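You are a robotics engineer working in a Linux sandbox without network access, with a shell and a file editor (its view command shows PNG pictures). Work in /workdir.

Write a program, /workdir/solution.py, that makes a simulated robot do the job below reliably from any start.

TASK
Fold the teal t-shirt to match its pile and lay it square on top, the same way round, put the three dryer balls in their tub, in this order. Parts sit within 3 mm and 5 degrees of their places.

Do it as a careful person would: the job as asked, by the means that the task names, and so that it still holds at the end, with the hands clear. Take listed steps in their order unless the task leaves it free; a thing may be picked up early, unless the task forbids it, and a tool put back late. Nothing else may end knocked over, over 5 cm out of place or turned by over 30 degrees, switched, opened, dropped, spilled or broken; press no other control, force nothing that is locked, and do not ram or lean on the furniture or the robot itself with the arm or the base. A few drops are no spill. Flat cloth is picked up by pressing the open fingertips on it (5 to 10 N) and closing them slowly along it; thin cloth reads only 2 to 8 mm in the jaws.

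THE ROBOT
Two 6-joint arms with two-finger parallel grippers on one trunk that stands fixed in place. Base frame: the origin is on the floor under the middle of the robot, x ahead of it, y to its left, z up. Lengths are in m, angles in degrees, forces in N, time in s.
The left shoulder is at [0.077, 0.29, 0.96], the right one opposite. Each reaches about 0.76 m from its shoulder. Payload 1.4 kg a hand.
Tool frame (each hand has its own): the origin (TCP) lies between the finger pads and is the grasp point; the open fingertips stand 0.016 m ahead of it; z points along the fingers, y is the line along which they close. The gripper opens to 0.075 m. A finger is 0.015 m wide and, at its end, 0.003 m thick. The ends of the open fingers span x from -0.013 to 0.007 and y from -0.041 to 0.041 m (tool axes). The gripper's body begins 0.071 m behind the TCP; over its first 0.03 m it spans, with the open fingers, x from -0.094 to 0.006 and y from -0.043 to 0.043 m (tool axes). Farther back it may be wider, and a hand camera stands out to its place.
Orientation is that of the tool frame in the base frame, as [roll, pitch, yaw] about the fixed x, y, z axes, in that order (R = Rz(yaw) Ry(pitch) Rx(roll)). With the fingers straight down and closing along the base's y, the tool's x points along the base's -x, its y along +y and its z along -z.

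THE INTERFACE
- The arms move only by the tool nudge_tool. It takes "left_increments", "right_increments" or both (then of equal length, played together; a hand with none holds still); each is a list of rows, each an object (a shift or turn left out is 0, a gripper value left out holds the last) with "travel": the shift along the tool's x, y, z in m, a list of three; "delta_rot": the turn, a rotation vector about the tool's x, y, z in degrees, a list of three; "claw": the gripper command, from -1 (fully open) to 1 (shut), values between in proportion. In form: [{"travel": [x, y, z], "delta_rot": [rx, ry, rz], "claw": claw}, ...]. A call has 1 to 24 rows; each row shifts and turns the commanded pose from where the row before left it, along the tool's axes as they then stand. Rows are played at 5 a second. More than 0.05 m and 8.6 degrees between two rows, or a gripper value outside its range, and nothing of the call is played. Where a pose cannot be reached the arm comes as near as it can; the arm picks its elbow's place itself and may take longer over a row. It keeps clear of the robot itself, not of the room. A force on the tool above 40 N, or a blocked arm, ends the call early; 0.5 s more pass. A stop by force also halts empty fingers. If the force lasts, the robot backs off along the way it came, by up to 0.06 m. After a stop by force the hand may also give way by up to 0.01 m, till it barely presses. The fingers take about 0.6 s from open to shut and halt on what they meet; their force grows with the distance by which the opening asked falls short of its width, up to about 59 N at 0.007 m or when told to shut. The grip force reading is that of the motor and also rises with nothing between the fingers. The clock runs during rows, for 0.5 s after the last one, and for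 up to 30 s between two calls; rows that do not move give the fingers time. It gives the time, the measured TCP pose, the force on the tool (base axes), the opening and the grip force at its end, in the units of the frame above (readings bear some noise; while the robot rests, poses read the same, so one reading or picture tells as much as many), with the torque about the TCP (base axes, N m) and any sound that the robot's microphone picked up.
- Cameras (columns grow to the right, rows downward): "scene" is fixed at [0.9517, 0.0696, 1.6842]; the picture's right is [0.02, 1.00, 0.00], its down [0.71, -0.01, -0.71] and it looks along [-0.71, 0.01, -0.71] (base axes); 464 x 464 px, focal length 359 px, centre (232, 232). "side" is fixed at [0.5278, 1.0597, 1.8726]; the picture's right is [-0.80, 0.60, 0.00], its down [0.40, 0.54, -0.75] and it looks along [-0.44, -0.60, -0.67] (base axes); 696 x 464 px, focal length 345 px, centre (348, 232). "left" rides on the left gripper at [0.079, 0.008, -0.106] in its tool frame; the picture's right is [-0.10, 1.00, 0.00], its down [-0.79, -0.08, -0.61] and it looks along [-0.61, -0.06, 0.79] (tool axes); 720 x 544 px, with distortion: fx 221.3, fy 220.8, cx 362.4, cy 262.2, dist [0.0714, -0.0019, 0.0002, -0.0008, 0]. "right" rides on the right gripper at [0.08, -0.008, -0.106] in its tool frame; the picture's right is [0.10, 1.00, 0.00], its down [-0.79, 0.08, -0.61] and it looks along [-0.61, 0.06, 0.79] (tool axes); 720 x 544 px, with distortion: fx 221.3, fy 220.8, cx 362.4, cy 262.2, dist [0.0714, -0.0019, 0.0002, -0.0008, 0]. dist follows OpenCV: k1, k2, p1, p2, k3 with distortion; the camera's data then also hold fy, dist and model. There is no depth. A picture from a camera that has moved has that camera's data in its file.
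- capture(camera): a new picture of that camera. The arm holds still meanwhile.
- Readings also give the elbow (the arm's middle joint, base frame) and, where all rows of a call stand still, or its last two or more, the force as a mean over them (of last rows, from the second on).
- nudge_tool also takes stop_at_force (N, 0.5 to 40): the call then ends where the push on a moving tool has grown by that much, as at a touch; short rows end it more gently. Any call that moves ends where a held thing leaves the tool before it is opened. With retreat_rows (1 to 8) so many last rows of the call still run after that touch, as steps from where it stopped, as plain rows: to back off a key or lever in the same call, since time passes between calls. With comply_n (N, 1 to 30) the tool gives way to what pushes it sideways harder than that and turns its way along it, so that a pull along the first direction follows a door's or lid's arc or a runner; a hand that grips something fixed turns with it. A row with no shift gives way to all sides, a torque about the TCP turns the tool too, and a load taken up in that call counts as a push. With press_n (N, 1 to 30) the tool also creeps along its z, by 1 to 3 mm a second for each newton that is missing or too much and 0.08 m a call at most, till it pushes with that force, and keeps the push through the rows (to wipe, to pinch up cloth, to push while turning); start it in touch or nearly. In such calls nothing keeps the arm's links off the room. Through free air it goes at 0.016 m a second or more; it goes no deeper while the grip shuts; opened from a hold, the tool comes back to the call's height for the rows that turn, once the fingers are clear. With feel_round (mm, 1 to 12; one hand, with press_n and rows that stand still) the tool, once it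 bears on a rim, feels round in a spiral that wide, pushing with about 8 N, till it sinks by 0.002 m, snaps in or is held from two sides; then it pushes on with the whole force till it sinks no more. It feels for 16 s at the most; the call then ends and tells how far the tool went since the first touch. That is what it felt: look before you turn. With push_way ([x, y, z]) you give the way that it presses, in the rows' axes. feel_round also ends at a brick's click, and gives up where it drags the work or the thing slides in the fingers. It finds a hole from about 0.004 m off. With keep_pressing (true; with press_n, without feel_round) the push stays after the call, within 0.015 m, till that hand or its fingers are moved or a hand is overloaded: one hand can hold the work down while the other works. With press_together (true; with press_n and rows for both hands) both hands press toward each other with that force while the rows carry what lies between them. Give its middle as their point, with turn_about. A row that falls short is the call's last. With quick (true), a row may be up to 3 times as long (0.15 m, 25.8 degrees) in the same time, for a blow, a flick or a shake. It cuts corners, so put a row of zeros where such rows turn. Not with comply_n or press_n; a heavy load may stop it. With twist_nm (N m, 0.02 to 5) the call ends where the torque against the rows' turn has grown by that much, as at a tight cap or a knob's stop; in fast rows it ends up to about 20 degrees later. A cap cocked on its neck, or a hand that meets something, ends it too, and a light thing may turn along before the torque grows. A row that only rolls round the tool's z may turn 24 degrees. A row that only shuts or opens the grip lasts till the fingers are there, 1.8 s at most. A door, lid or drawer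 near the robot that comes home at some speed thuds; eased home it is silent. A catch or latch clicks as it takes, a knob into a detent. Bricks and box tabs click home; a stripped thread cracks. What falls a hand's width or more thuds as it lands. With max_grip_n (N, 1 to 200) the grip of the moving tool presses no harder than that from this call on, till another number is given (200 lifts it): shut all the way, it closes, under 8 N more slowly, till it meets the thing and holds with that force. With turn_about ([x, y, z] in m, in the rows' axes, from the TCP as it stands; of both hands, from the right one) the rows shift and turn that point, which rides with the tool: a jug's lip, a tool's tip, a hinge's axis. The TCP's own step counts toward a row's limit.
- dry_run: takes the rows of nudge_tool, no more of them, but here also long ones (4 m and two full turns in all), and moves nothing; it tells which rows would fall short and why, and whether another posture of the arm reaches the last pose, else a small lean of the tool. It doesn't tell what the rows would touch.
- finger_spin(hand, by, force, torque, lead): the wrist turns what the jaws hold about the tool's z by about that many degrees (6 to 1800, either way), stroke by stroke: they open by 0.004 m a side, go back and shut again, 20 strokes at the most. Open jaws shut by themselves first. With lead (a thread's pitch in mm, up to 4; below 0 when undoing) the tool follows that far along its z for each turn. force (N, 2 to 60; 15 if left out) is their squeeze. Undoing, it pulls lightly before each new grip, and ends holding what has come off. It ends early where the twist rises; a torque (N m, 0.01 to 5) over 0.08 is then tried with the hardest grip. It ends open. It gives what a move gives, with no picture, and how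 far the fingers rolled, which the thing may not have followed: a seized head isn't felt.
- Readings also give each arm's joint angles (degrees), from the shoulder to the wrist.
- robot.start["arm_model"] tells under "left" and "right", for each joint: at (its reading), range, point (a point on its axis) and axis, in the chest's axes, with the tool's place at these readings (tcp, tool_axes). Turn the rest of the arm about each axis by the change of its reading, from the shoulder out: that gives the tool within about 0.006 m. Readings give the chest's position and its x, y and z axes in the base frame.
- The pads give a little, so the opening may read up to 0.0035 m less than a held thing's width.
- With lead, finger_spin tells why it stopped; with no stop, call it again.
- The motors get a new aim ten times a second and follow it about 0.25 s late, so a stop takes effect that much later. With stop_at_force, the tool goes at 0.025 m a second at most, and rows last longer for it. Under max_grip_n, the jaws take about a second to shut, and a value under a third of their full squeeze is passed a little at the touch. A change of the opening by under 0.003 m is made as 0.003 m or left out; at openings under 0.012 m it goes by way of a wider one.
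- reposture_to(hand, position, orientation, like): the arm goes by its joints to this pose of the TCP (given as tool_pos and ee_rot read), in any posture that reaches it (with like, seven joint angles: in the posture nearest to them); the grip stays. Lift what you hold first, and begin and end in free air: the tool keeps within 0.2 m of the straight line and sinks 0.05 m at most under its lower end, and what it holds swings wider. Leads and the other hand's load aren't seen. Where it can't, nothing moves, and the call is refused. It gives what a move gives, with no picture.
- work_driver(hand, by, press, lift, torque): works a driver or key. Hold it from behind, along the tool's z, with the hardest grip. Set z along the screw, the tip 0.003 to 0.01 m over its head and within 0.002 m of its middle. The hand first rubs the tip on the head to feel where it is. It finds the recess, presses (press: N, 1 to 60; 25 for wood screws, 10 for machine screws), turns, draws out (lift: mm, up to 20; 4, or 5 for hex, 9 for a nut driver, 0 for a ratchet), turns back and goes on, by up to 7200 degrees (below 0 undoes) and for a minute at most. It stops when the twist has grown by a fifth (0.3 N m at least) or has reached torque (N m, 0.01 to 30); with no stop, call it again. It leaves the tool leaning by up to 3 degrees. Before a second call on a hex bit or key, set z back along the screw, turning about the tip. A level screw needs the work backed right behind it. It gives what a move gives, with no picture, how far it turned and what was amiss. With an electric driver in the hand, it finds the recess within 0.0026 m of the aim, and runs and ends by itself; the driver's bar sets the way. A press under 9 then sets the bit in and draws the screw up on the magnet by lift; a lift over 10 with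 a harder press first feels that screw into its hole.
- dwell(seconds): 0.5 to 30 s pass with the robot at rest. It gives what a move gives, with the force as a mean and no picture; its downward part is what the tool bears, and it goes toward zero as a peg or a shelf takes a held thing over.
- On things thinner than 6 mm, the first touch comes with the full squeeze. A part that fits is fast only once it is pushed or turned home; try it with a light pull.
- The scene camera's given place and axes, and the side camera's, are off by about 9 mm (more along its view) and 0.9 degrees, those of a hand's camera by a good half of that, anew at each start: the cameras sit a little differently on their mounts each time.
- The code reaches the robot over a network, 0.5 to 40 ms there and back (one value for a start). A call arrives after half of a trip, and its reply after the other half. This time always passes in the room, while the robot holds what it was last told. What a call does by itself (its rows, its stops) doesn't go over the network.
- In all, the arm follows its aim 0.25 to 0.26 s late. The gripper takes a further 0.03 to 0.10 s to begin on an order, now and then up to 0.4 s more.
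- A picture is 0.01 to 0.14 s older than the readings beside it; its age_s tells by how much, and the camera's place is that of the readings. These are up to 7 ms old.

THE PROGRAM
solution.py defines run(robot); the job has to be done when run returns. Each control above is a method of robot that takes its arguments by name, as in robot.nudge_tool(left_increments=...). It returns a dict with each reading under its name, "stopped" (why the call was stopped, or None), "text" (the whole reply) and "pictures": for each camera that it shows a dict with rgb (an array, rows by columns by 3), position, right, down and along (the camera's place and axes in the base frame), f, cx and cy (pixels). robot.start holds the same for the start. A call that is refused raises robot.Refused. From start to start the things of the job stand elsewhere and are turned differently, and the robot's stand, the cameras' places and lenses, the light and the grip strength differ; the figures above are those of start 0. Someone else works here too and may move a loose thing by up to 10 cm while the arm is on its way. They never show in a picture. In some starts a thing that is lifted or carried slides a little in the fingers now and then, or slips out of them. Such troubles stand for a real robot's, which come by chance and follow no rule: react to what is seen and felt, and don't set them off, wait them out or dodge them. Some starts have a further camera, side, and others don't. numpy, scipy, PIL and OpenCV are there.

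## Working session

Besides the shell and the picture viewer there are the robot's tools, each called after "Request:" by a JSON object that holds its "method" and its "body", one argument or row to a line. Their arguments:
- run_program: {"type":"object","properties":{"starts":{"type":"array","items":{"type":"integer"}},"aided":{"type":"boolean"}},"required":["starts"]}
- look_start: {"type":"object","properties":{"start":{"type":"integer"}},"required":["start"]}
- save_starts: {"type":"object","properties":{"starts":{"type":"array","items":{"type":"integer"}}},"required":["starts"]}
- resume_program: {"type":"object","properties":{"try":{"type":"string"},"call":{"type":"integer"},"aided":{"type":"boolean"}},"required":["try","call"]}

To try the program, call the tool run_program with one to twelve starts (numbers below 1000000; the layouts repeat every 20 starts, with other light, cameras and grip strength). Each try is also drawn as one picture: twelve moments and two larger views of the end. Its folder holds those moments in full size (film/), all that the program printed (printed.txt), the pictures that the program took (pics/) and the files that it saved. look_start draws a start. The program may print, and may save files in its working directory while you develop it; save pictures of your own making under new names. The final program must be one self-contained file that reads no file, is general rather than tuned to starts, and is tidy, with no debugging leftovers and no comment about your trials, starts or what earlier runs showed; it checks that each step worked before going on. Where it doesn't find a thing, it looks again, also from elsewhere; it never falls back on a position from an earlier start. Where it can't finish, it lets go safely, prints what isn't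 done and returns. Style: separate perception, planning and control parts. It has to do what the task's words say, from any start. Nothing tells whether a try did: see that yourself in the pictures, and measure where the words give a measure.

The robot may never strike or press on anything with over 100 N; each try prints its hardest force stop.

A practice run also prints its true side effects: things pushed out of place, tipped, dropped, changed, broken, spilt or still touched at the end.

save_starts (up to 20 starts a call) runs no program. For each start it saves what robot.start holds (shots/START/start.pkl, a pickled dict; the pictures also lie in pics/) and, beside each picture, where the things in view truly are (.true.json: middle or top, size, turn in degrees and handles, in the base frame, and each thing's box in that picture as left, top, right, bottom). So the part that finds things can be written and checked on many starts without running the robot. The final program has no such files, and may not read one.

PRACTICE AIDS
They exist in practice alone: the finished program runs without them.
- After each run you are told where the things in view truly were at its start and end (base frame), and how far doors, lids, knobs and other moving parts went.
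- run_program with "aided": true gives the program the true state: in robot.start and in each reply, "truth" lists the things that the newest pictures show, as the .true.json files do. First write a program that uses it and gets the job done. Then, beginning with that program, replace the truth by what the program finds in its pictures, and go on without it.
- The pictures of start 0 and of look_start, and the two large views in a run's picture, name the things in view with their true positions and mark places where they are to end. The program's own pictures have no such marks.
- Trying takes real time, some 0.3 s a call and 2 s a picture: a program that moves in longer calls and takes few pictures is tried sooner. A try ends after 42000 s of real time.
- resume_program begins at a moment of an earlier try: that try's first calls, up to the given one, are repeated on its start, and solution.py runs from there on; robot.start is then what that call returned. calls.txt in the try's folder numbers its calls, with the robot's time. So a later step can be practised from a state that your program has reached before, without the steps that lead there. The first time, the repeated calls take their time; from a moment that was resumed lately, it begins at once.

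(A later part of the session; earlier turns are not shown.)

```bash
                                           scout.obstacles()) for station in stations] for hand in stations[0]}
            except Trouble:
                continue
            if self.arms.can_go(paths):
                self.arms.move(paths, speeds)
                if not all(self.holds(hand) for hand in self.holding):
                    raise Trouble("the shirt has slipped out of a hand")
                return stations
        raise Trouble("the hands cannot carry the shirt that way")

    def let_go(self):
        hands, self.holding = sorted(self.holding), set()
        if hands:
            with suppress(Trouble):
                self.arms.grip(hands, 0.03)
            self.arms.rise(hands, 0.12)

    def put_down(self):
        """Lower whatever the hands still hold onto the free part of the table, and let go."""
        arms, table = self.arms, self.scout.table
        with suppress(Trouble):
            for hand in [hand for hand in self.holding if not self.holds(hand)]:
                self.holding.remove(hand)
                self.scout.go(hand, *PARKING[hand])
            tips = {hand: arms.tip(hand) for hand in self.holding}
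            middle = np.mean(list(tips.values()) or [at(table.board, 0)], axis=0)
            if middle[2] > table.height + 0.12:
                spot = np.array([table.near + 0.17, table.right + (0.28 if "left" in tips else 0.19)])
                highs = table.height + np.array([0.55, 0.45, 0.35]) if middle[1] < table.right + 0.12 else [middle[2]]
                self.carry(([{hand: place + tip - middle for hand, tip in tips.items()}
                             for place in (at(middle, high), at(spot, high), at(spot, table.height + 0.09))] for high in highs),
                           0.3, self.headings())
        self.let_go()

    def trail_out(self):
        """Hang the shirt from the left hand and draw it out along the table, which leaves its lowest tip at the far end."""
        table, start = self.scout.table, self.arms.tip("left")
        first, last = np.array([table.near + 0.12, table.right + 0.02]), np.array([table.near + 0.19, table.left - 0.06])
        path = [at((start[:2] + first) / 2, table.height + 0.45), at(first, table.height + 0.6),
                at(last - (0, 0.04), table.height + 0.06), at(last, table.height + 0.02)]
        self.carry([[{"left": place} for place in path]], (0.45, 0.45, 0.3, 0.15), self.headings())

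    def hang(self, side, depth, widest):
        """Lift the shirt clear with both hands and draw it taut; gives the hands' span and their headings."""
        table, arms, span = self.scout.table, self.arms, self.span()
        swing = 90 - heading_of(arms.tip("left") - arms.tip("right"))
        headings = {hand: heading + swing for hand, heading in self.headings().items()}
        middle, height = np.array([table.near + 0.14, side]), table.height + depth + 0.05
        lifted = {hand: arms.tip(hand) + (0, 0, 0.09) for hand in HANDS}
        self.carry([[lifted]], 0.2, self.headings())
        self.carry([[pair_places(middle, span, AHEAD, height)]], 0.4, headings)
        while span < widest:
            span += 0.02
            self.carry([[pair_places(middle, span, AHEAD, height)]], 0.1, headings)
            if span - self.span() > 0.014:
                return self.span(), headings
        return span, headings

    def lay_down(self, hung, side, depth, starts, ends, drop):
        """Lay the hanging shirt on the table by drawing it from one of starts to one of ends, measured ahead of the robot."""
        (span, headings), floor = hung, self.scout.table.height
        way = np.sign(ends[0] - starts[0])
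        routes = ([pair_places(np.array([ahead, side]), span, AHEAD, floor + height) for ahead, height in
                   ((start, depth + 0.04), (start + 0.09 * way, depth - 0.03), (end - 0.04 * way, drop + 0.05), (end, drop))]
                  for end in ends for start in starts)
        last = self.carry(routes, (0.3, 0.24, 0.24, 0.12), headings)[-1]
        self.let_go()
        return Lay((last["left"] + last["right"])[:2] / 2, span, -way * AHEAD)
E
cat > src/60_job.py <<'E'


# ======================================================================================
# The job: the shirt
# ======================================================================================

COLLAR_ROOM = 0.015  # from the table's edge to the flat shirt's shoulders
HEM_PULL, HANGING_SLACK = 0.3, 0.11  # the hem's distance from the lifted shoulders, and the lift that the sag takes up
END_LEAN = 24.0
EXTRA_WIDTH, EXTRA_LENGTH = 0.006, 0.014  # of the folded shirt, over the outline of the pile's rounded top


class ShirtJob:
    """Folds the shirt and lays it on the pile. Each step looks first, and gives the step that is to follow."""

    def __init__(self, arms, scout, handler):
        self.arms, self.scout, self.handler = arms, scout, handler
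        self.first_grip = self.lay = self.body = self.sighting = None

    @property
    def middle_line(self):
        return self.scout.table.right + SLEEVE_TIP[0] - 0.004

    def run(self):
        """Go through the steps, trying again or starting over after trouble; tells whether the shirt got done."""
        step, failures, starts = self.open_up, 0, 1
        for _ in range(90):
            try:
                following, failures = step(), 0
            except Trouble as trouble:
                print(f"{step.__name__}: {trouble}")
                self.handler.put_down()
                following, failures = (step, failures + 1) if failures < 2 else (self.open_up, 0)
            if following is None:
                return True
            starts += following == self.open_up and failures == 0
            if starts > 9:
                break
            step = following
        return False

    def start_over(self, reason, grip=None):
        print(f"starting over: {reason}")
        self.first_grip = grip
        return self.open_up

    def open_up(self):
        """Get hold of two tips of the shirt that lie far apart, and lay it out doubled between them."""
        scout, handler, table = self.scout, self.handler, self.scout.table
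        first, self.first_grip = self.first_grip, None
        cloth = scout.find("left", scout.shirt_in)
        if cloth is None:
            return self.fetch
        middle = cloth.places.mean(0)
        grips = [first] if first else []
        grips += sorted(grips_at_tips(cloth, middle, 10), key=lambda grip: grip.edge[0] > middle[0] + 0.03)
        for pick in range(4):
            try:
                held = handler.pinch({"left": grips}, cloth)["left"]
            except OutOfReach:
                return self.fetch
            by_corner = pick > 0 or first is not None and distance(held, first.edge) < 0.05
            handler.trail_out()
            scout.go("right", (table.near + 0.07, table.right + 0.03, table.height + 0.31), 16)
            cloth = scout.shirt_in([scout.eyes.look("right")])
            if cloth is None:
                raise Trouble("the shirt is not in sight")
            grips = grips_at_tips(cloth, self.arms.tip("left")[:2], 3)
            long_enough = distance(grips[0].edge, self.arms.tip("left")[:2]) > NECK[1] - 0.01 * pick
            if by_corner and long_enough and handler.choose_grip("right", grips[:1]):
                break
            handler.let_go()
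        else:
            raise Trouble("no two tips of the shirt could be had")
        handler.pinch({"right": grips[:1]}, cloth)
        side = table.left - 0.3
        hung = handler.hang(side, 0.38, 0.56)
        self.lay = handler.lay_down(hung, side, 0.35, table.near + np.array([-0.03, 0.0, 0.03]),
                                    table.near + np.array([0.39, 0.375, 0.36]), 0.03)
        return self.lay_flat

    def fetch(self):
        """Bring the shirt back to the free part of the table from where only the right hand reaches it."""
        scout, handler = self.scout, self.handler
        cloths = scout.find("right", lambda views: find_cloths(views, scout.pile.height, within=scout.table.cells(WORK_AREA)))
        if cloths is None:
            raise Trouble("the shirt is not in sight")
        cloth = max(cloths, key=lambda cloth: (scout.pile.outside(cloth.places) > 0.01).sum())
        grips = grips_at_tips(cloth, scout.pile.middle, 8)
        handler.pinch({"right": [replace(grip, bite=0.04) for grip in grips]}, cloth)
        handler.carry([[{"right": self.arms.tip("right") + (0, 0, 0.2)}]], 0.24, handler.headings())
        handler.put_down()
        return self.open_up

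    def lay_flat(self):
        """Take the shirt by the tops of its sleeves and lay it front down, its collar hanging over the near edge."""
        scout, handler, table = self.scout, self.handler, self.scout.table
        cloth = scout.look_at_shirt()
        spread = find_spread(cloth, self.lay)
        grips = sleeve_grips(cloth, spread)
        if grips is None:
            return self.start_over("the shirt does not lie open with its back up", grip_to_start_over(cloth, spread))
        handler.pinch({hand: [grip] for hand, grip in grips.items()}, cloth)
        depth = shoulder_line(SLEEVE_GRIP)[1] + 0.01
        hung = handler.hang(self.middle_line, depth, 2 * SLEEVE_GRIP + 0.01)
        self.lay = handler.lay_down(hung, self.middle_line, depth, table.near + np.arange(0.49, 0.38, -0.015),
                                    table.near + np.array([0.006, 0.02, 0.035]), 0.012)
        return self.draw_up

    def flaw_of_flat(self, cloth, flat):
        if cloth.shows_print:
            return "the shirt lies front up"
        return "the shirt does not lie flat" if flat.overlap < 0.84 else None

    def draw_up(self):
        """Draw the shirt away by its hem until its collar lies on the table too."""
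        scout, handler, arms = self.scout, self.handler, self.arms
        cloth = scout.look_at_shirt()
        flat = find_flat(cloth)
        flaw = self.flaw_of_flat(cloth, flat)
        if flaw:
            return self.start_over(flaw, grip_to_start_over(cloth, flat))
        body = flat.outline()
        shoulders = np.mean([flat.place(shoulder_line(side * END_GRIP))[0] for side in (-1, 1)])
        pull = scout.table.near + COLLAR_ROOM - shoulders - 0.008
        if pull > 0.012:
            corners = sorted((np.array(HEM) * (side, 1) for side in (-1, 1)), key=lambda corner: -flat.place(corner)[1])
            handler.pinch({hand: [grip_at_corner(cloth, flat, corner)] + hem_grips(cloth, body, SIDE[hand], 0.025)
                           for hand, corner in zip(HANDS, corners)}, cloth)
            starts = {hand: arms.tip(hand) + (0, 0, 0.025) for hand in HANDS}
            handler.carry(([starts, {hand: starts[hand] + (pull - cut, -0.004 * SIDE[hand], 0) for hand in HANDS}]
                           for cut in np.arange(0, pull, 0.01)), 0.1, handler.headings())
            handler.let_go()
        return self.measure

    def measure(self):
        cloth = self.scout.look_at_shirt()
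        flat = find_flat(cloth)
        flaw = self.flaw_of_flat(cloth, flat)
        if flaw:
            return self.start_over(flaw, grip_to_start_over(cloth, flat))
        self.body, self.sighting = flat.outline(), cloth
        return self.fold_sides

    def follow_body(self):
        """Look at the partly folded shirt and move its body along if it has shifted; None if it is no longer flat."""
        cloth = self.scout.look_at_shirt()
        shift = find_drift(self.sighting, cloth)[0]
        self.body, self.sighting = replace(self.body, middle=self.body.middle + shift), cloth
        core = cloth.grid.paint(replace(self.body, length=self.body.length - 0.1, width=0.13).corners())
        return cloth if cloth.mask[core].mean() > 0.95 else None

    def fold_sides(self):
        """Fold both sides in, flap by flap, to the width of the pile."""
        scout, handler, width = self.scout, self.handler, self.scout.pile.width + EXTRA_WIDTH
        tries = [0] * len(FLAPS)
        while True:
            cloth = self.follow_body()
            if cloth is None:
                return self.start_over("the shirt no longer lies flat")
            choices = [flap_grips(cloth, self.body, width, flap) if count < 2 else [] for flap, count in zip(FLAPS, tries)]
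            index = next((index for index, grips in enumerate(choices) if grips), None)
            if index is None:
                return self.fold_across
            tries[index] += 1
            flap, grips = FLAPS[index], choices[index]
            hand = "right" if flap.side > 0 and distance(grips[0].edge, SHOULDER["right"][:2]) < 0.48 else "left"
            held = handler.pinch({hand: grips}, cloth)[hand]
            start = self.arms.tip(hand)[:2]
            stroke = 2 * max(overhang(self.body, width, flap, held), 0.015) - FOLD_ROUNDING
            arc = fold_arc(start, start - flap.side * stroke * left_of(self.body.way), scout.table.height)
            handler.carry([[{hand: place} for place in arc]], 0.16, handler.headings())
            handler.let_go()

    def fold_across(self):
        """Lift the shoulders, which draws the hem into reach, and lay them over onto the hem."""
        scout, handler, arms, floor = self.scout, self.handler, self.arms, self.scout.table.height
        cloth = self.follow_body()
        strip = cloth and box_along(cloth.places, self.body.way, floor + 0.006)
        if cloth is None or abs(strip.width - scout.pile.width) > 0.05 or cloth.match(strip) < 0.8:
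            return self.start_over("the sides did not fold straight")
        held = handler.pinch({hand: [grip] for hand, grip in end_grips(cloth, strip, 1, END_LEAN).items()}, cloth)
        beyond = strip.length / 2 - strip.local((held["left"] + held["right"]) / 2)[0]
        start, span, headings = (arms.tip("left") + arms.tip("right"))[:2] / 2, handler.span() + 0.003, handler.headings()

        def station(ahead, height):
            return pair_places(start - ahead * strip.way, span, -strip.way, floor + height)

        handler.carry([[station(0, strip.length - beyond - HEM_PULL + HANGING_SLACK)]], 0.2, headings, END_LEAN)
        axis = replace(strip, middle=start)
        hem = find_hem([scout.eyes.look(hand) for hand in HANDS], axis, -HEM_PULL)
        top = scout.pile.length + EXTRA_LENGTH
        end = (HEM_PULL if hem is None else -hem) - strip.length + 2 * top + 0.014 - beyond
        radius = top - beyond
        handler.carry(([station(end - cut - radius, 0.88 * radius), station(end - cut - 0.4 * radius, 0.42 * radius),
                        station(end - cut, 0.03)] for cut in (0, 0.01, 0.02, 0.03)), 0.16, headings, END_LEAN)
        handler.let_go()
        return self.stack

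    def stack(self):
        """Take the folded shirt by its fold, carry it over the balls, and lay it on the pile from the collar end on."""
        scout, handler, arms = self.scout, self.handler, self.arms
        pile = scout.look_at_pile()
        cloth = scout.look_at_shirt(0.012)
        packet = box_around(cloth.places, AHEAD, cloth.height)
        if max(abs(packet.length - pile.length), abs(packet.width - pile.width)) > 0.06 or cloth.match(packet) < 0.8:
            return self.start_over("the folded shirt does not match the pile")
        held = handler.pinch({hand: [grip] for hand, grip in end_grips(cloth, packet, -1, END_LEAN).items()}, cloth)
        hold = packet.local((held["left"] + held["right"]) / 2)
        start, span = (arms.tip("left") + arms.tip("right"))[:2] / 2, handler.span() + 0.003
        depth, turn = packet.length / 2 - hold[0], heading_of(pile.way) - heading_of(packet.way)
        handler.carry([[pair_places(start + ahead * depth * packet.way, span, packet.way, height) for ahead, height in
                        ((0.5, scout.table.height + 0.8 * depth), (0.3, pile.height + depth + 0.07))]],
                      0.2, handler.headings(), END_LEAN)
        headings = {hand: heading + turn for hand, heading in handler.headings().items()}

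        def station(ahead, height):
            return pair_places(pile.place(*hold) + ahead * pile.way, span, pile.way, pile.height + height)

        handler.carry(([station(0.04, depth + 0.08), station(far, depth + 0.02), station(far, depth - 0.02),
                        station(0.35 * far, 0.5 * depth), station(0.015, 0.05), station(0, 0.018)]
                       for far in np.arange(depth + 0.02, depth - 0.08, -0.01)), (0.24, 0.15, 0.12, 0.12, 0.12, 0.12), headings, END_LEAN)
        handler.let_go()
        return self.check_stack

    def check_stack(self):
        scout, pile = self.scout, self.scout.pile
        cloths = scout.find("right", lambda views: find_cloths(views, pile.height + 0.01))
        tops = [cloth for cloth in cloths or [] if pile.outside(cloth.places.mean(0)) < 0]
        if not tops or pile.outside(tops[0].rim).max() > 0.06:
            return self.start_over("the shirt does not lie square on the pile")
        return None


# ======================================================================================
# The job: the balls
# ======================================================================================

BALL_COUNT, BALL_SQUEEZE = 3, 15.0
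RELEASE_HEIGHT = 0.018  # of a ball's middle over the tub's rim, so that the fingers open above the rim


class BallJob:
    """Puts the balls in their tub."""

    def __init__(self, arms, scout):
        self.arms, self.scout = arms, scout

    def run(self):
        """Move ball after ball, looking in between; gives the number of balls that are not seen in the tub."""
        missing = BALL_COUNT
        for _ in range(10):
            try:
                loose, inside = self.look()
                missing = max(BALL_COUNT - len(inside), len(loose))
                if not loose:
                    break
                self.move_ball(loose, inside)
            except Trouble as trouble:
                print(f"balls: {trouble}")
                self.set_down()
        return missing

    def look(self):
        """The balls outside the tub, the nearest first, and those in it."""
        scout, table = self.scout, self.scout.table
        scout.make_way("right")
        scout.go("right", at((scout.tub.middle if scout.tub else table.board) - (0.18, 0.02), table.height + 0.26), 20)
        close = [scout.eyes.look("right")]
        scout.tub = find_tub(close, table) or scout.find("right", lambda views: find_tub(views, table))
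        if scout.tub is None:
            raise Trouble("the tub is not in sight")
        inside = [ball for ball in find_balls(close, table.height + BALL_HEIGHT) if scout.tub.outside(ball) < 0]
        loose = []

        def all_found(views):
            loose[:] = [ball for ball in find_balls(views, table.height + BALL_HEIGHT) if scout.tub.outside(ball) > 0.005
                        and ball[0] > table.near]
            return len(loose) + len(inside) >= BALL_COUNT

        if not scout.find("right", all_found) and not loose:
            scout.find("left", all_found)
        return sorted(loose, key=lambda ball: ball[0]), inside

    def reach(self, hand, place, obstacles, **options):
        """An attitude in which a hand can come down on a place; None if there is none."""
        floor = self.scout.table.height + BALL_HEIGHT - BALL_RADIUS
        for turn in rank_attitudes(hand, place - (0, 0, 0.012), floor, obstacles, **options):
            if self.arms.can_go({hand: [(place + (0, 0, height), turn) for height in (0.12, 0.0)]}):
                return turn
        return None

    def move_ball(self, loose, inside):
        arms, scout, ball = self.arms, self.scout, loose[0]
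        obstacles = ball_spheres(loose[1:] + inside) + rim_spheres(scout.tub)
        hand = "right" if ball[1] < 0.08 else "left"
        scout.make_way(hand)
        nearest = min((sphere[:2] for sphere in obstacles), key=lambda place: distance(place, ball[:2]))
        turn = self.reach(hand, ball, obstacles, jaws=heading_of(nearest - ball[:2]) + 90 if distance(nearest, ball[:2]) < 0.07 else None)
        if turn is None:
            raise Trouble("a ball is out of reach")
        arms.move({hand: [(ball + (0, 0, 0.14), turn), ball + (0, 0, HOVER)]}, (0.5, 0.24), FULL_OPENING)
        seen = find_balls([scout.eyes.look(hand)], ball[2], Grid(ball[:2] - 0.07, ball[:2] + 0.07))
        near = [other for other in seen if distance(other, ball) < 0.025]
        if not near:
            raise Trouble("a ball is no longer where it was seen")
        ball = near[0] - arms.lag(hand)
        arms.move({hand: [ball + (0, 0, 0.045), ball]}, 0.1)
        arms.grip([hand], 0.0, max_grip_n=BALL_SQUEEZE)
        self.check_hold(hand)
        arms.move({hand: [ball + (0, 0, 0.1)]}, 0.2)
        for spot in free_spots(scout.tub, inside):
            spot = at(spot, scout.tub.height + RELEASE_HEIGHT)
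            turn = self.reach(hand, spot, obstacles, like=arms.wish[hand], tilt=40)
            if turn is not None:
                break
        else:
            raise Trouble("the tub is out of reach")
        arms.move({hand: [(spot + (0, 0, 0.05), turn)]}, 0.2, rest=1)
        self.check_hold(hand)
        arms.move({hand: [spot - arms.lag(hand)]}, 0.08)
        arms.grip([hand], 2 * BALL_RADIUS + 0.012)
        arms.rise([hand], 0.1)

    def holds(self, hand):
        return 1.4 * BALL_RADIUS < self.arms.opening(hand) < 2.3 * BALL_RADIUS

    def check_hold(self, hand):
        if not self.holds(hand):
            raise Trouble("the ball is not between the fingers")

    def set_down(self):
        """Put a ball that is still in a hand down on the bare table."""
        arms, table = self.arms, self.scout.table
        for hand in filter(self.holds, HANDS):
            spot = np.array([table.near + 0.12, table.board[1] + 0.08, table.height + BALL_RADIUS + 0.003])
            with suppress(Trouble):
                arms.rise([hand], 0.08)
                arms.move({hand: [(spot + (0, 0, 0.12), attitude(bearing(hand, spot), 6)), spot]}, (0.2, 0.1))
                arms.grip([hand], FULL_OPENING)


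def run(robot):
    arms = Arms(robot)
    scout = Scout(robot, arms)
    handler = Handler(arms, scout)
    undone = ["the shirt is not folded and on its pile", "the balls are not in their tub"]
    try:
        scout.survey()
        if ShirtJob(arms, scout, handler).run():
            missing = BallJob(arms, scout).run()
            undone = [f"{missing} of the balls are not seen in the tub"] if missing else []
    except Trouble as trouble:
        print(trouble)
    handler.let_go()
    with suppress(Trouble):
        scout.make_way("right")
        scout.make_way("left")
    print("Not done: " + "; ".join(undone) if undone else "Done: the shirt lies on its pile and the balls are in their tub.")
E
python - <<'E'
p='/workdir/src/10_geometry.py'; t=open(p).read()
t=t.replace('''    """A step did not come off."""
''','''    """A step did not come off."""


class OutOfReach(Trouble):
    """A hand cannot get at what it is to take."""
''').replace('''OTHER = {"left": "right", "right": "left"}
''','''OTHER = {"left": "right", "right": "left"}
AHEAD = np.array([1.0, 0.0])
''')
open(p,'w').write(t)
p='/workdir/tools/mock.py'; t=open(p).read()
t=t.replace("(0,0),(0.165,0),(0.165,0.27),(0.215,0.25),(0.26,0.343),(0.15,0.42),(0.07,0.45),(0.04,0.437),(0,0.433)","(0,0),(0.178,0),(0.171,0.28),(0.211,0.27),(0.266,0.355),(0.149,0.427),(0.06,0.475),(0.035,0.466),(0,0.463)")
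t=t.replace("np.arange(0.019,0.45,0.019)","np.arange(0.019,0.47,0.019)").replace("((-0.165,0),(0.165,0),(0.26,0.343),(-0.26,0.343))","((-0.178,0),(0.178,0),(0.266,0.355),(-0.266,0.355))").replace("uv-(0,0.433)","uv-(0,0.463)").replace("(m[:,1]-0.235)/0.04","(m[:,1]-0.26)/0.045")
t=t.replace("    def dwell(s,seconds)",'''    def dry_run(s,left_increments=None,right_increments=None):
        for h,rows in zip(HANDS,(left_increments,right_increments)):
            p,R=s.cmd[h]
            if rows and len(rows)>24: raise s.Refused('rows')
            for r in rows or []:
                p=p+R.apply(r['travel']); R=R*Rotation.from_rotvec(r['delta_rot'],degrees=True)
                if reach_margin(h,p,R.as_matrix())<-2.5: return dict(stopped=None,text='would fall short')
        return dict(stopped=None,text='every row is in reach')
    def reposture_to(s,hand,position,orientation,like):
        s.say('reposture'); s.cmd[hand]=[np.array(position),Rotation.from_euler('xyz',orientation,degrees=True)]; s.run_for(1); return s.read()
    def dwell(s,seconds)''')
t=t.replace("h+'_finger_force':0}","h+'_finger_force':0,h+'_joint angles':[0]*7}").replace("(200,192,168)","(200,190,160)")
open(p,'w').write(t)
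E
cat > exp/c1.py <<'E'
_run=run
VARIANTS=globals().get('VARIANTS',lambda n:{})
def rnd(x):
    if isinstance(x,dict): return {k:rnd(v) for k,v in x.items()}
    if isinstance(x,Box): return 'Box(%s hd %.1f L %.3f W %.3f)'%(rnd(x.middle),heading_of(x.way),x.length,x.width)
    if isinstance(x,Spread): return 'Spread(ov %.3f dbl %d o %s hd %.0f shr %.2f)'%(x.overlap,x.doubled,rnd(x.origin),x.heading,x.shrink)
    if isinstance(x,(list,tuple)): return [rnd(v) for v in x]
    if isinstance(x,(np.ndarray,float,np.floating)): return np.round(np.asarray(x,float),3).tolist()
    return x
def run(robot):
    global print
    bot=Logged(robot,globals().get('MINUTES',100)); G=globals(); saved=[]; say=print
    def patch(owner,name,new):
        d=owner if isinstance(owner,dict) else None; old=d[name] if d is not None else getattr(owner,name); saved.append((owner,name,old))
        d.__setitem__(name,new) if d is not None else setattr(owner,name,new); return old
    def shirt():
        t=bot.thing('teal t-shirt') if bot.truth else None
        return t and ((np.array(t[0]['own_corners']+[t[0]['neck']])*1000).round().astype(int).tolist(),t[0].get('top_z'))
    def spy(owner,name,before=None,after=None):
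        def new(*a,**k):
            if before: before(*a)
            r=old(*a,**k)
            if after: after(r,*a)
            return r
        new.__name__=name; old=patch(owner,name,new)
    def shots(*a):
        for c in ('scene','side'):
            if c in bot.start['pictures']: bot.capture(camera=c)
    V=VARIANTS(bot.number); bot.note('variant',V)
    for k,v in V.items(): patch(G,k,v)
    print=lambda *a:bot.note('PRINT',*a); jobs=[]
    for n in ('open_up','fetch','lay_flat','draw_up','measure','fold_sides','fold_across','stack','check_stack'):
        spy(ShirtJob,n,lambda s,n=n:(jobs.append(s),bot.note('==',n,'min %.0f'%((time.time()-bot.t0)/60),shirt())))
    spy(Scout,'survey',None,lambda r,s:bot.note(rnd(list(vars(s.table).values())),rnd(s.pile),s.pile.height,rnd(s.tub),bot.truth and bot.thing('folded teal t-shirt')[-1:]))
    spy(Scout,'look_closer',None,lambda r,s,h,p,c:bot.note('  closer',h,rnd(p),(r*1000).round().tolist()))
    spy(Handler,'pinch',None,lambda r,s,*a:bot.note('  held',rnd(r),[(s.arms.opening(h),round(np.degrees(np.arccos(-s.arms.turn(h).apply([0,0,1])[2]))),round(s.arms.heading(h))) for h in r],shirt()))
    spy(Handler,'carry',None,lambda r,s,*a:len(r)>1 and bot.note('  carried',rnd(r[0]),rnd(r[-1]),[s.arms.opening(h) for h in r[0]]))
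    spy(Handler,'hang',None,lambda r,s,*a:(shots(),bot.note('  hung',rnd(r),shirt())))
    spy(Handler,'let_go',None,lambda r,s:bot.note('  let go',shirt()))
    spy(ShirtJob,'follow_body',None,lambda r,s:bot.note('  body',rnd(s.body),r and rnd(box_along(r.places,s.body.way,0))))
    spy(G,'find_spread',None,lambda r,c,*a:bot.note('  spread',rnd(r),'print %.1f'%(c.printed.sum()*0.04)))
    spy(G,'find_hem',None,lambda r,v,s,e:(shots(),bot.note('  hem',rnd(r),r and rnd(s.place(r,0)),shirt())))
    spy(G,'end_grips',lambda c,b,*a:bot.note('  box',rnd(b),'match %.2f'%c.match(b)))
    spy(Scout,'look_at_pile',None,lambda r,s:(shots(),bot.note('  pile',rnd(r))))
    spy(BallJob,'run',lambda s:(shots(),bot.note('== balls',bot.truth and bot.thing('teal t-shirt'))),lambda r,s:bot.note('missing',r))
    spy(BallJob,'look',None,lambda r,s:bot.note('  balls',rnd(r),rnd(s.scout.tub),bot.truth and [t['centre'] for t in bot.thing('dryer ball')]))
    try:
        try: _run(bot)
        except Late:
            bot.note('LATE'); say('late'); j=jobs[-1]; j.arms.reading=bot.dwell(seconds=0.5); j.arms.aim_where_they_are(HANDS); j.handler.put_down(); BallJob(j.arms,j.scout).run()
    except BaseException: bot.note(traceback.format_exc()); say('failed')
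    finally:
        print=say
        for owner,name,old in saved[::-1]: owner.__setitem__(name,old) if isinstance(owner,dict) else setattr(owner,name,old)
    print('min %.0f'%((time.time()-bot.t0)/60))
E
sed -i 's/^    global print$/    global print; import builtins; print=builtins.print/' exp/c1.py
sed -i 's/grep TROUBLE notes.txt/grep PRINT notes.txt/' tools/mockrun.py
time OMP_NUM_THREADS=1 python tools/mockrun.py c1 0; cut -c1-260 /tmp/mock/m_start0/notes.txt
```

```text
0 t=0 variant {}Traceback (most recent call last):
  File "c1", line 48, in run
  File "src", line 1749, in run
  File "c1", line 23, in new
  File "c1", line 34, in <lambda>
  File "<string>", line 11, in note
TypeError: run.<locals>.<lambda>() got an unexpected keyword argument 'file'

During handling of the above exception, another exception occurred:

Traceback (most recent call last):
  File "/workdir/tools/mockrun.py", line 11, in <module>
    Arms.move=rec; run(r); Arms.move=_m; r.snap('end'); pickle.dump(moves,open('moves.pkl','wb'))
                   ~~~^^^
  File "c1", line 51, in run
  File "<string>", line 11, in note
TypeError: run.<locals>.<lambda>() got an unexpected keyword argument 'file'

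real	0m2.667s
user	0m2.532s
sys	0m0.152s
```

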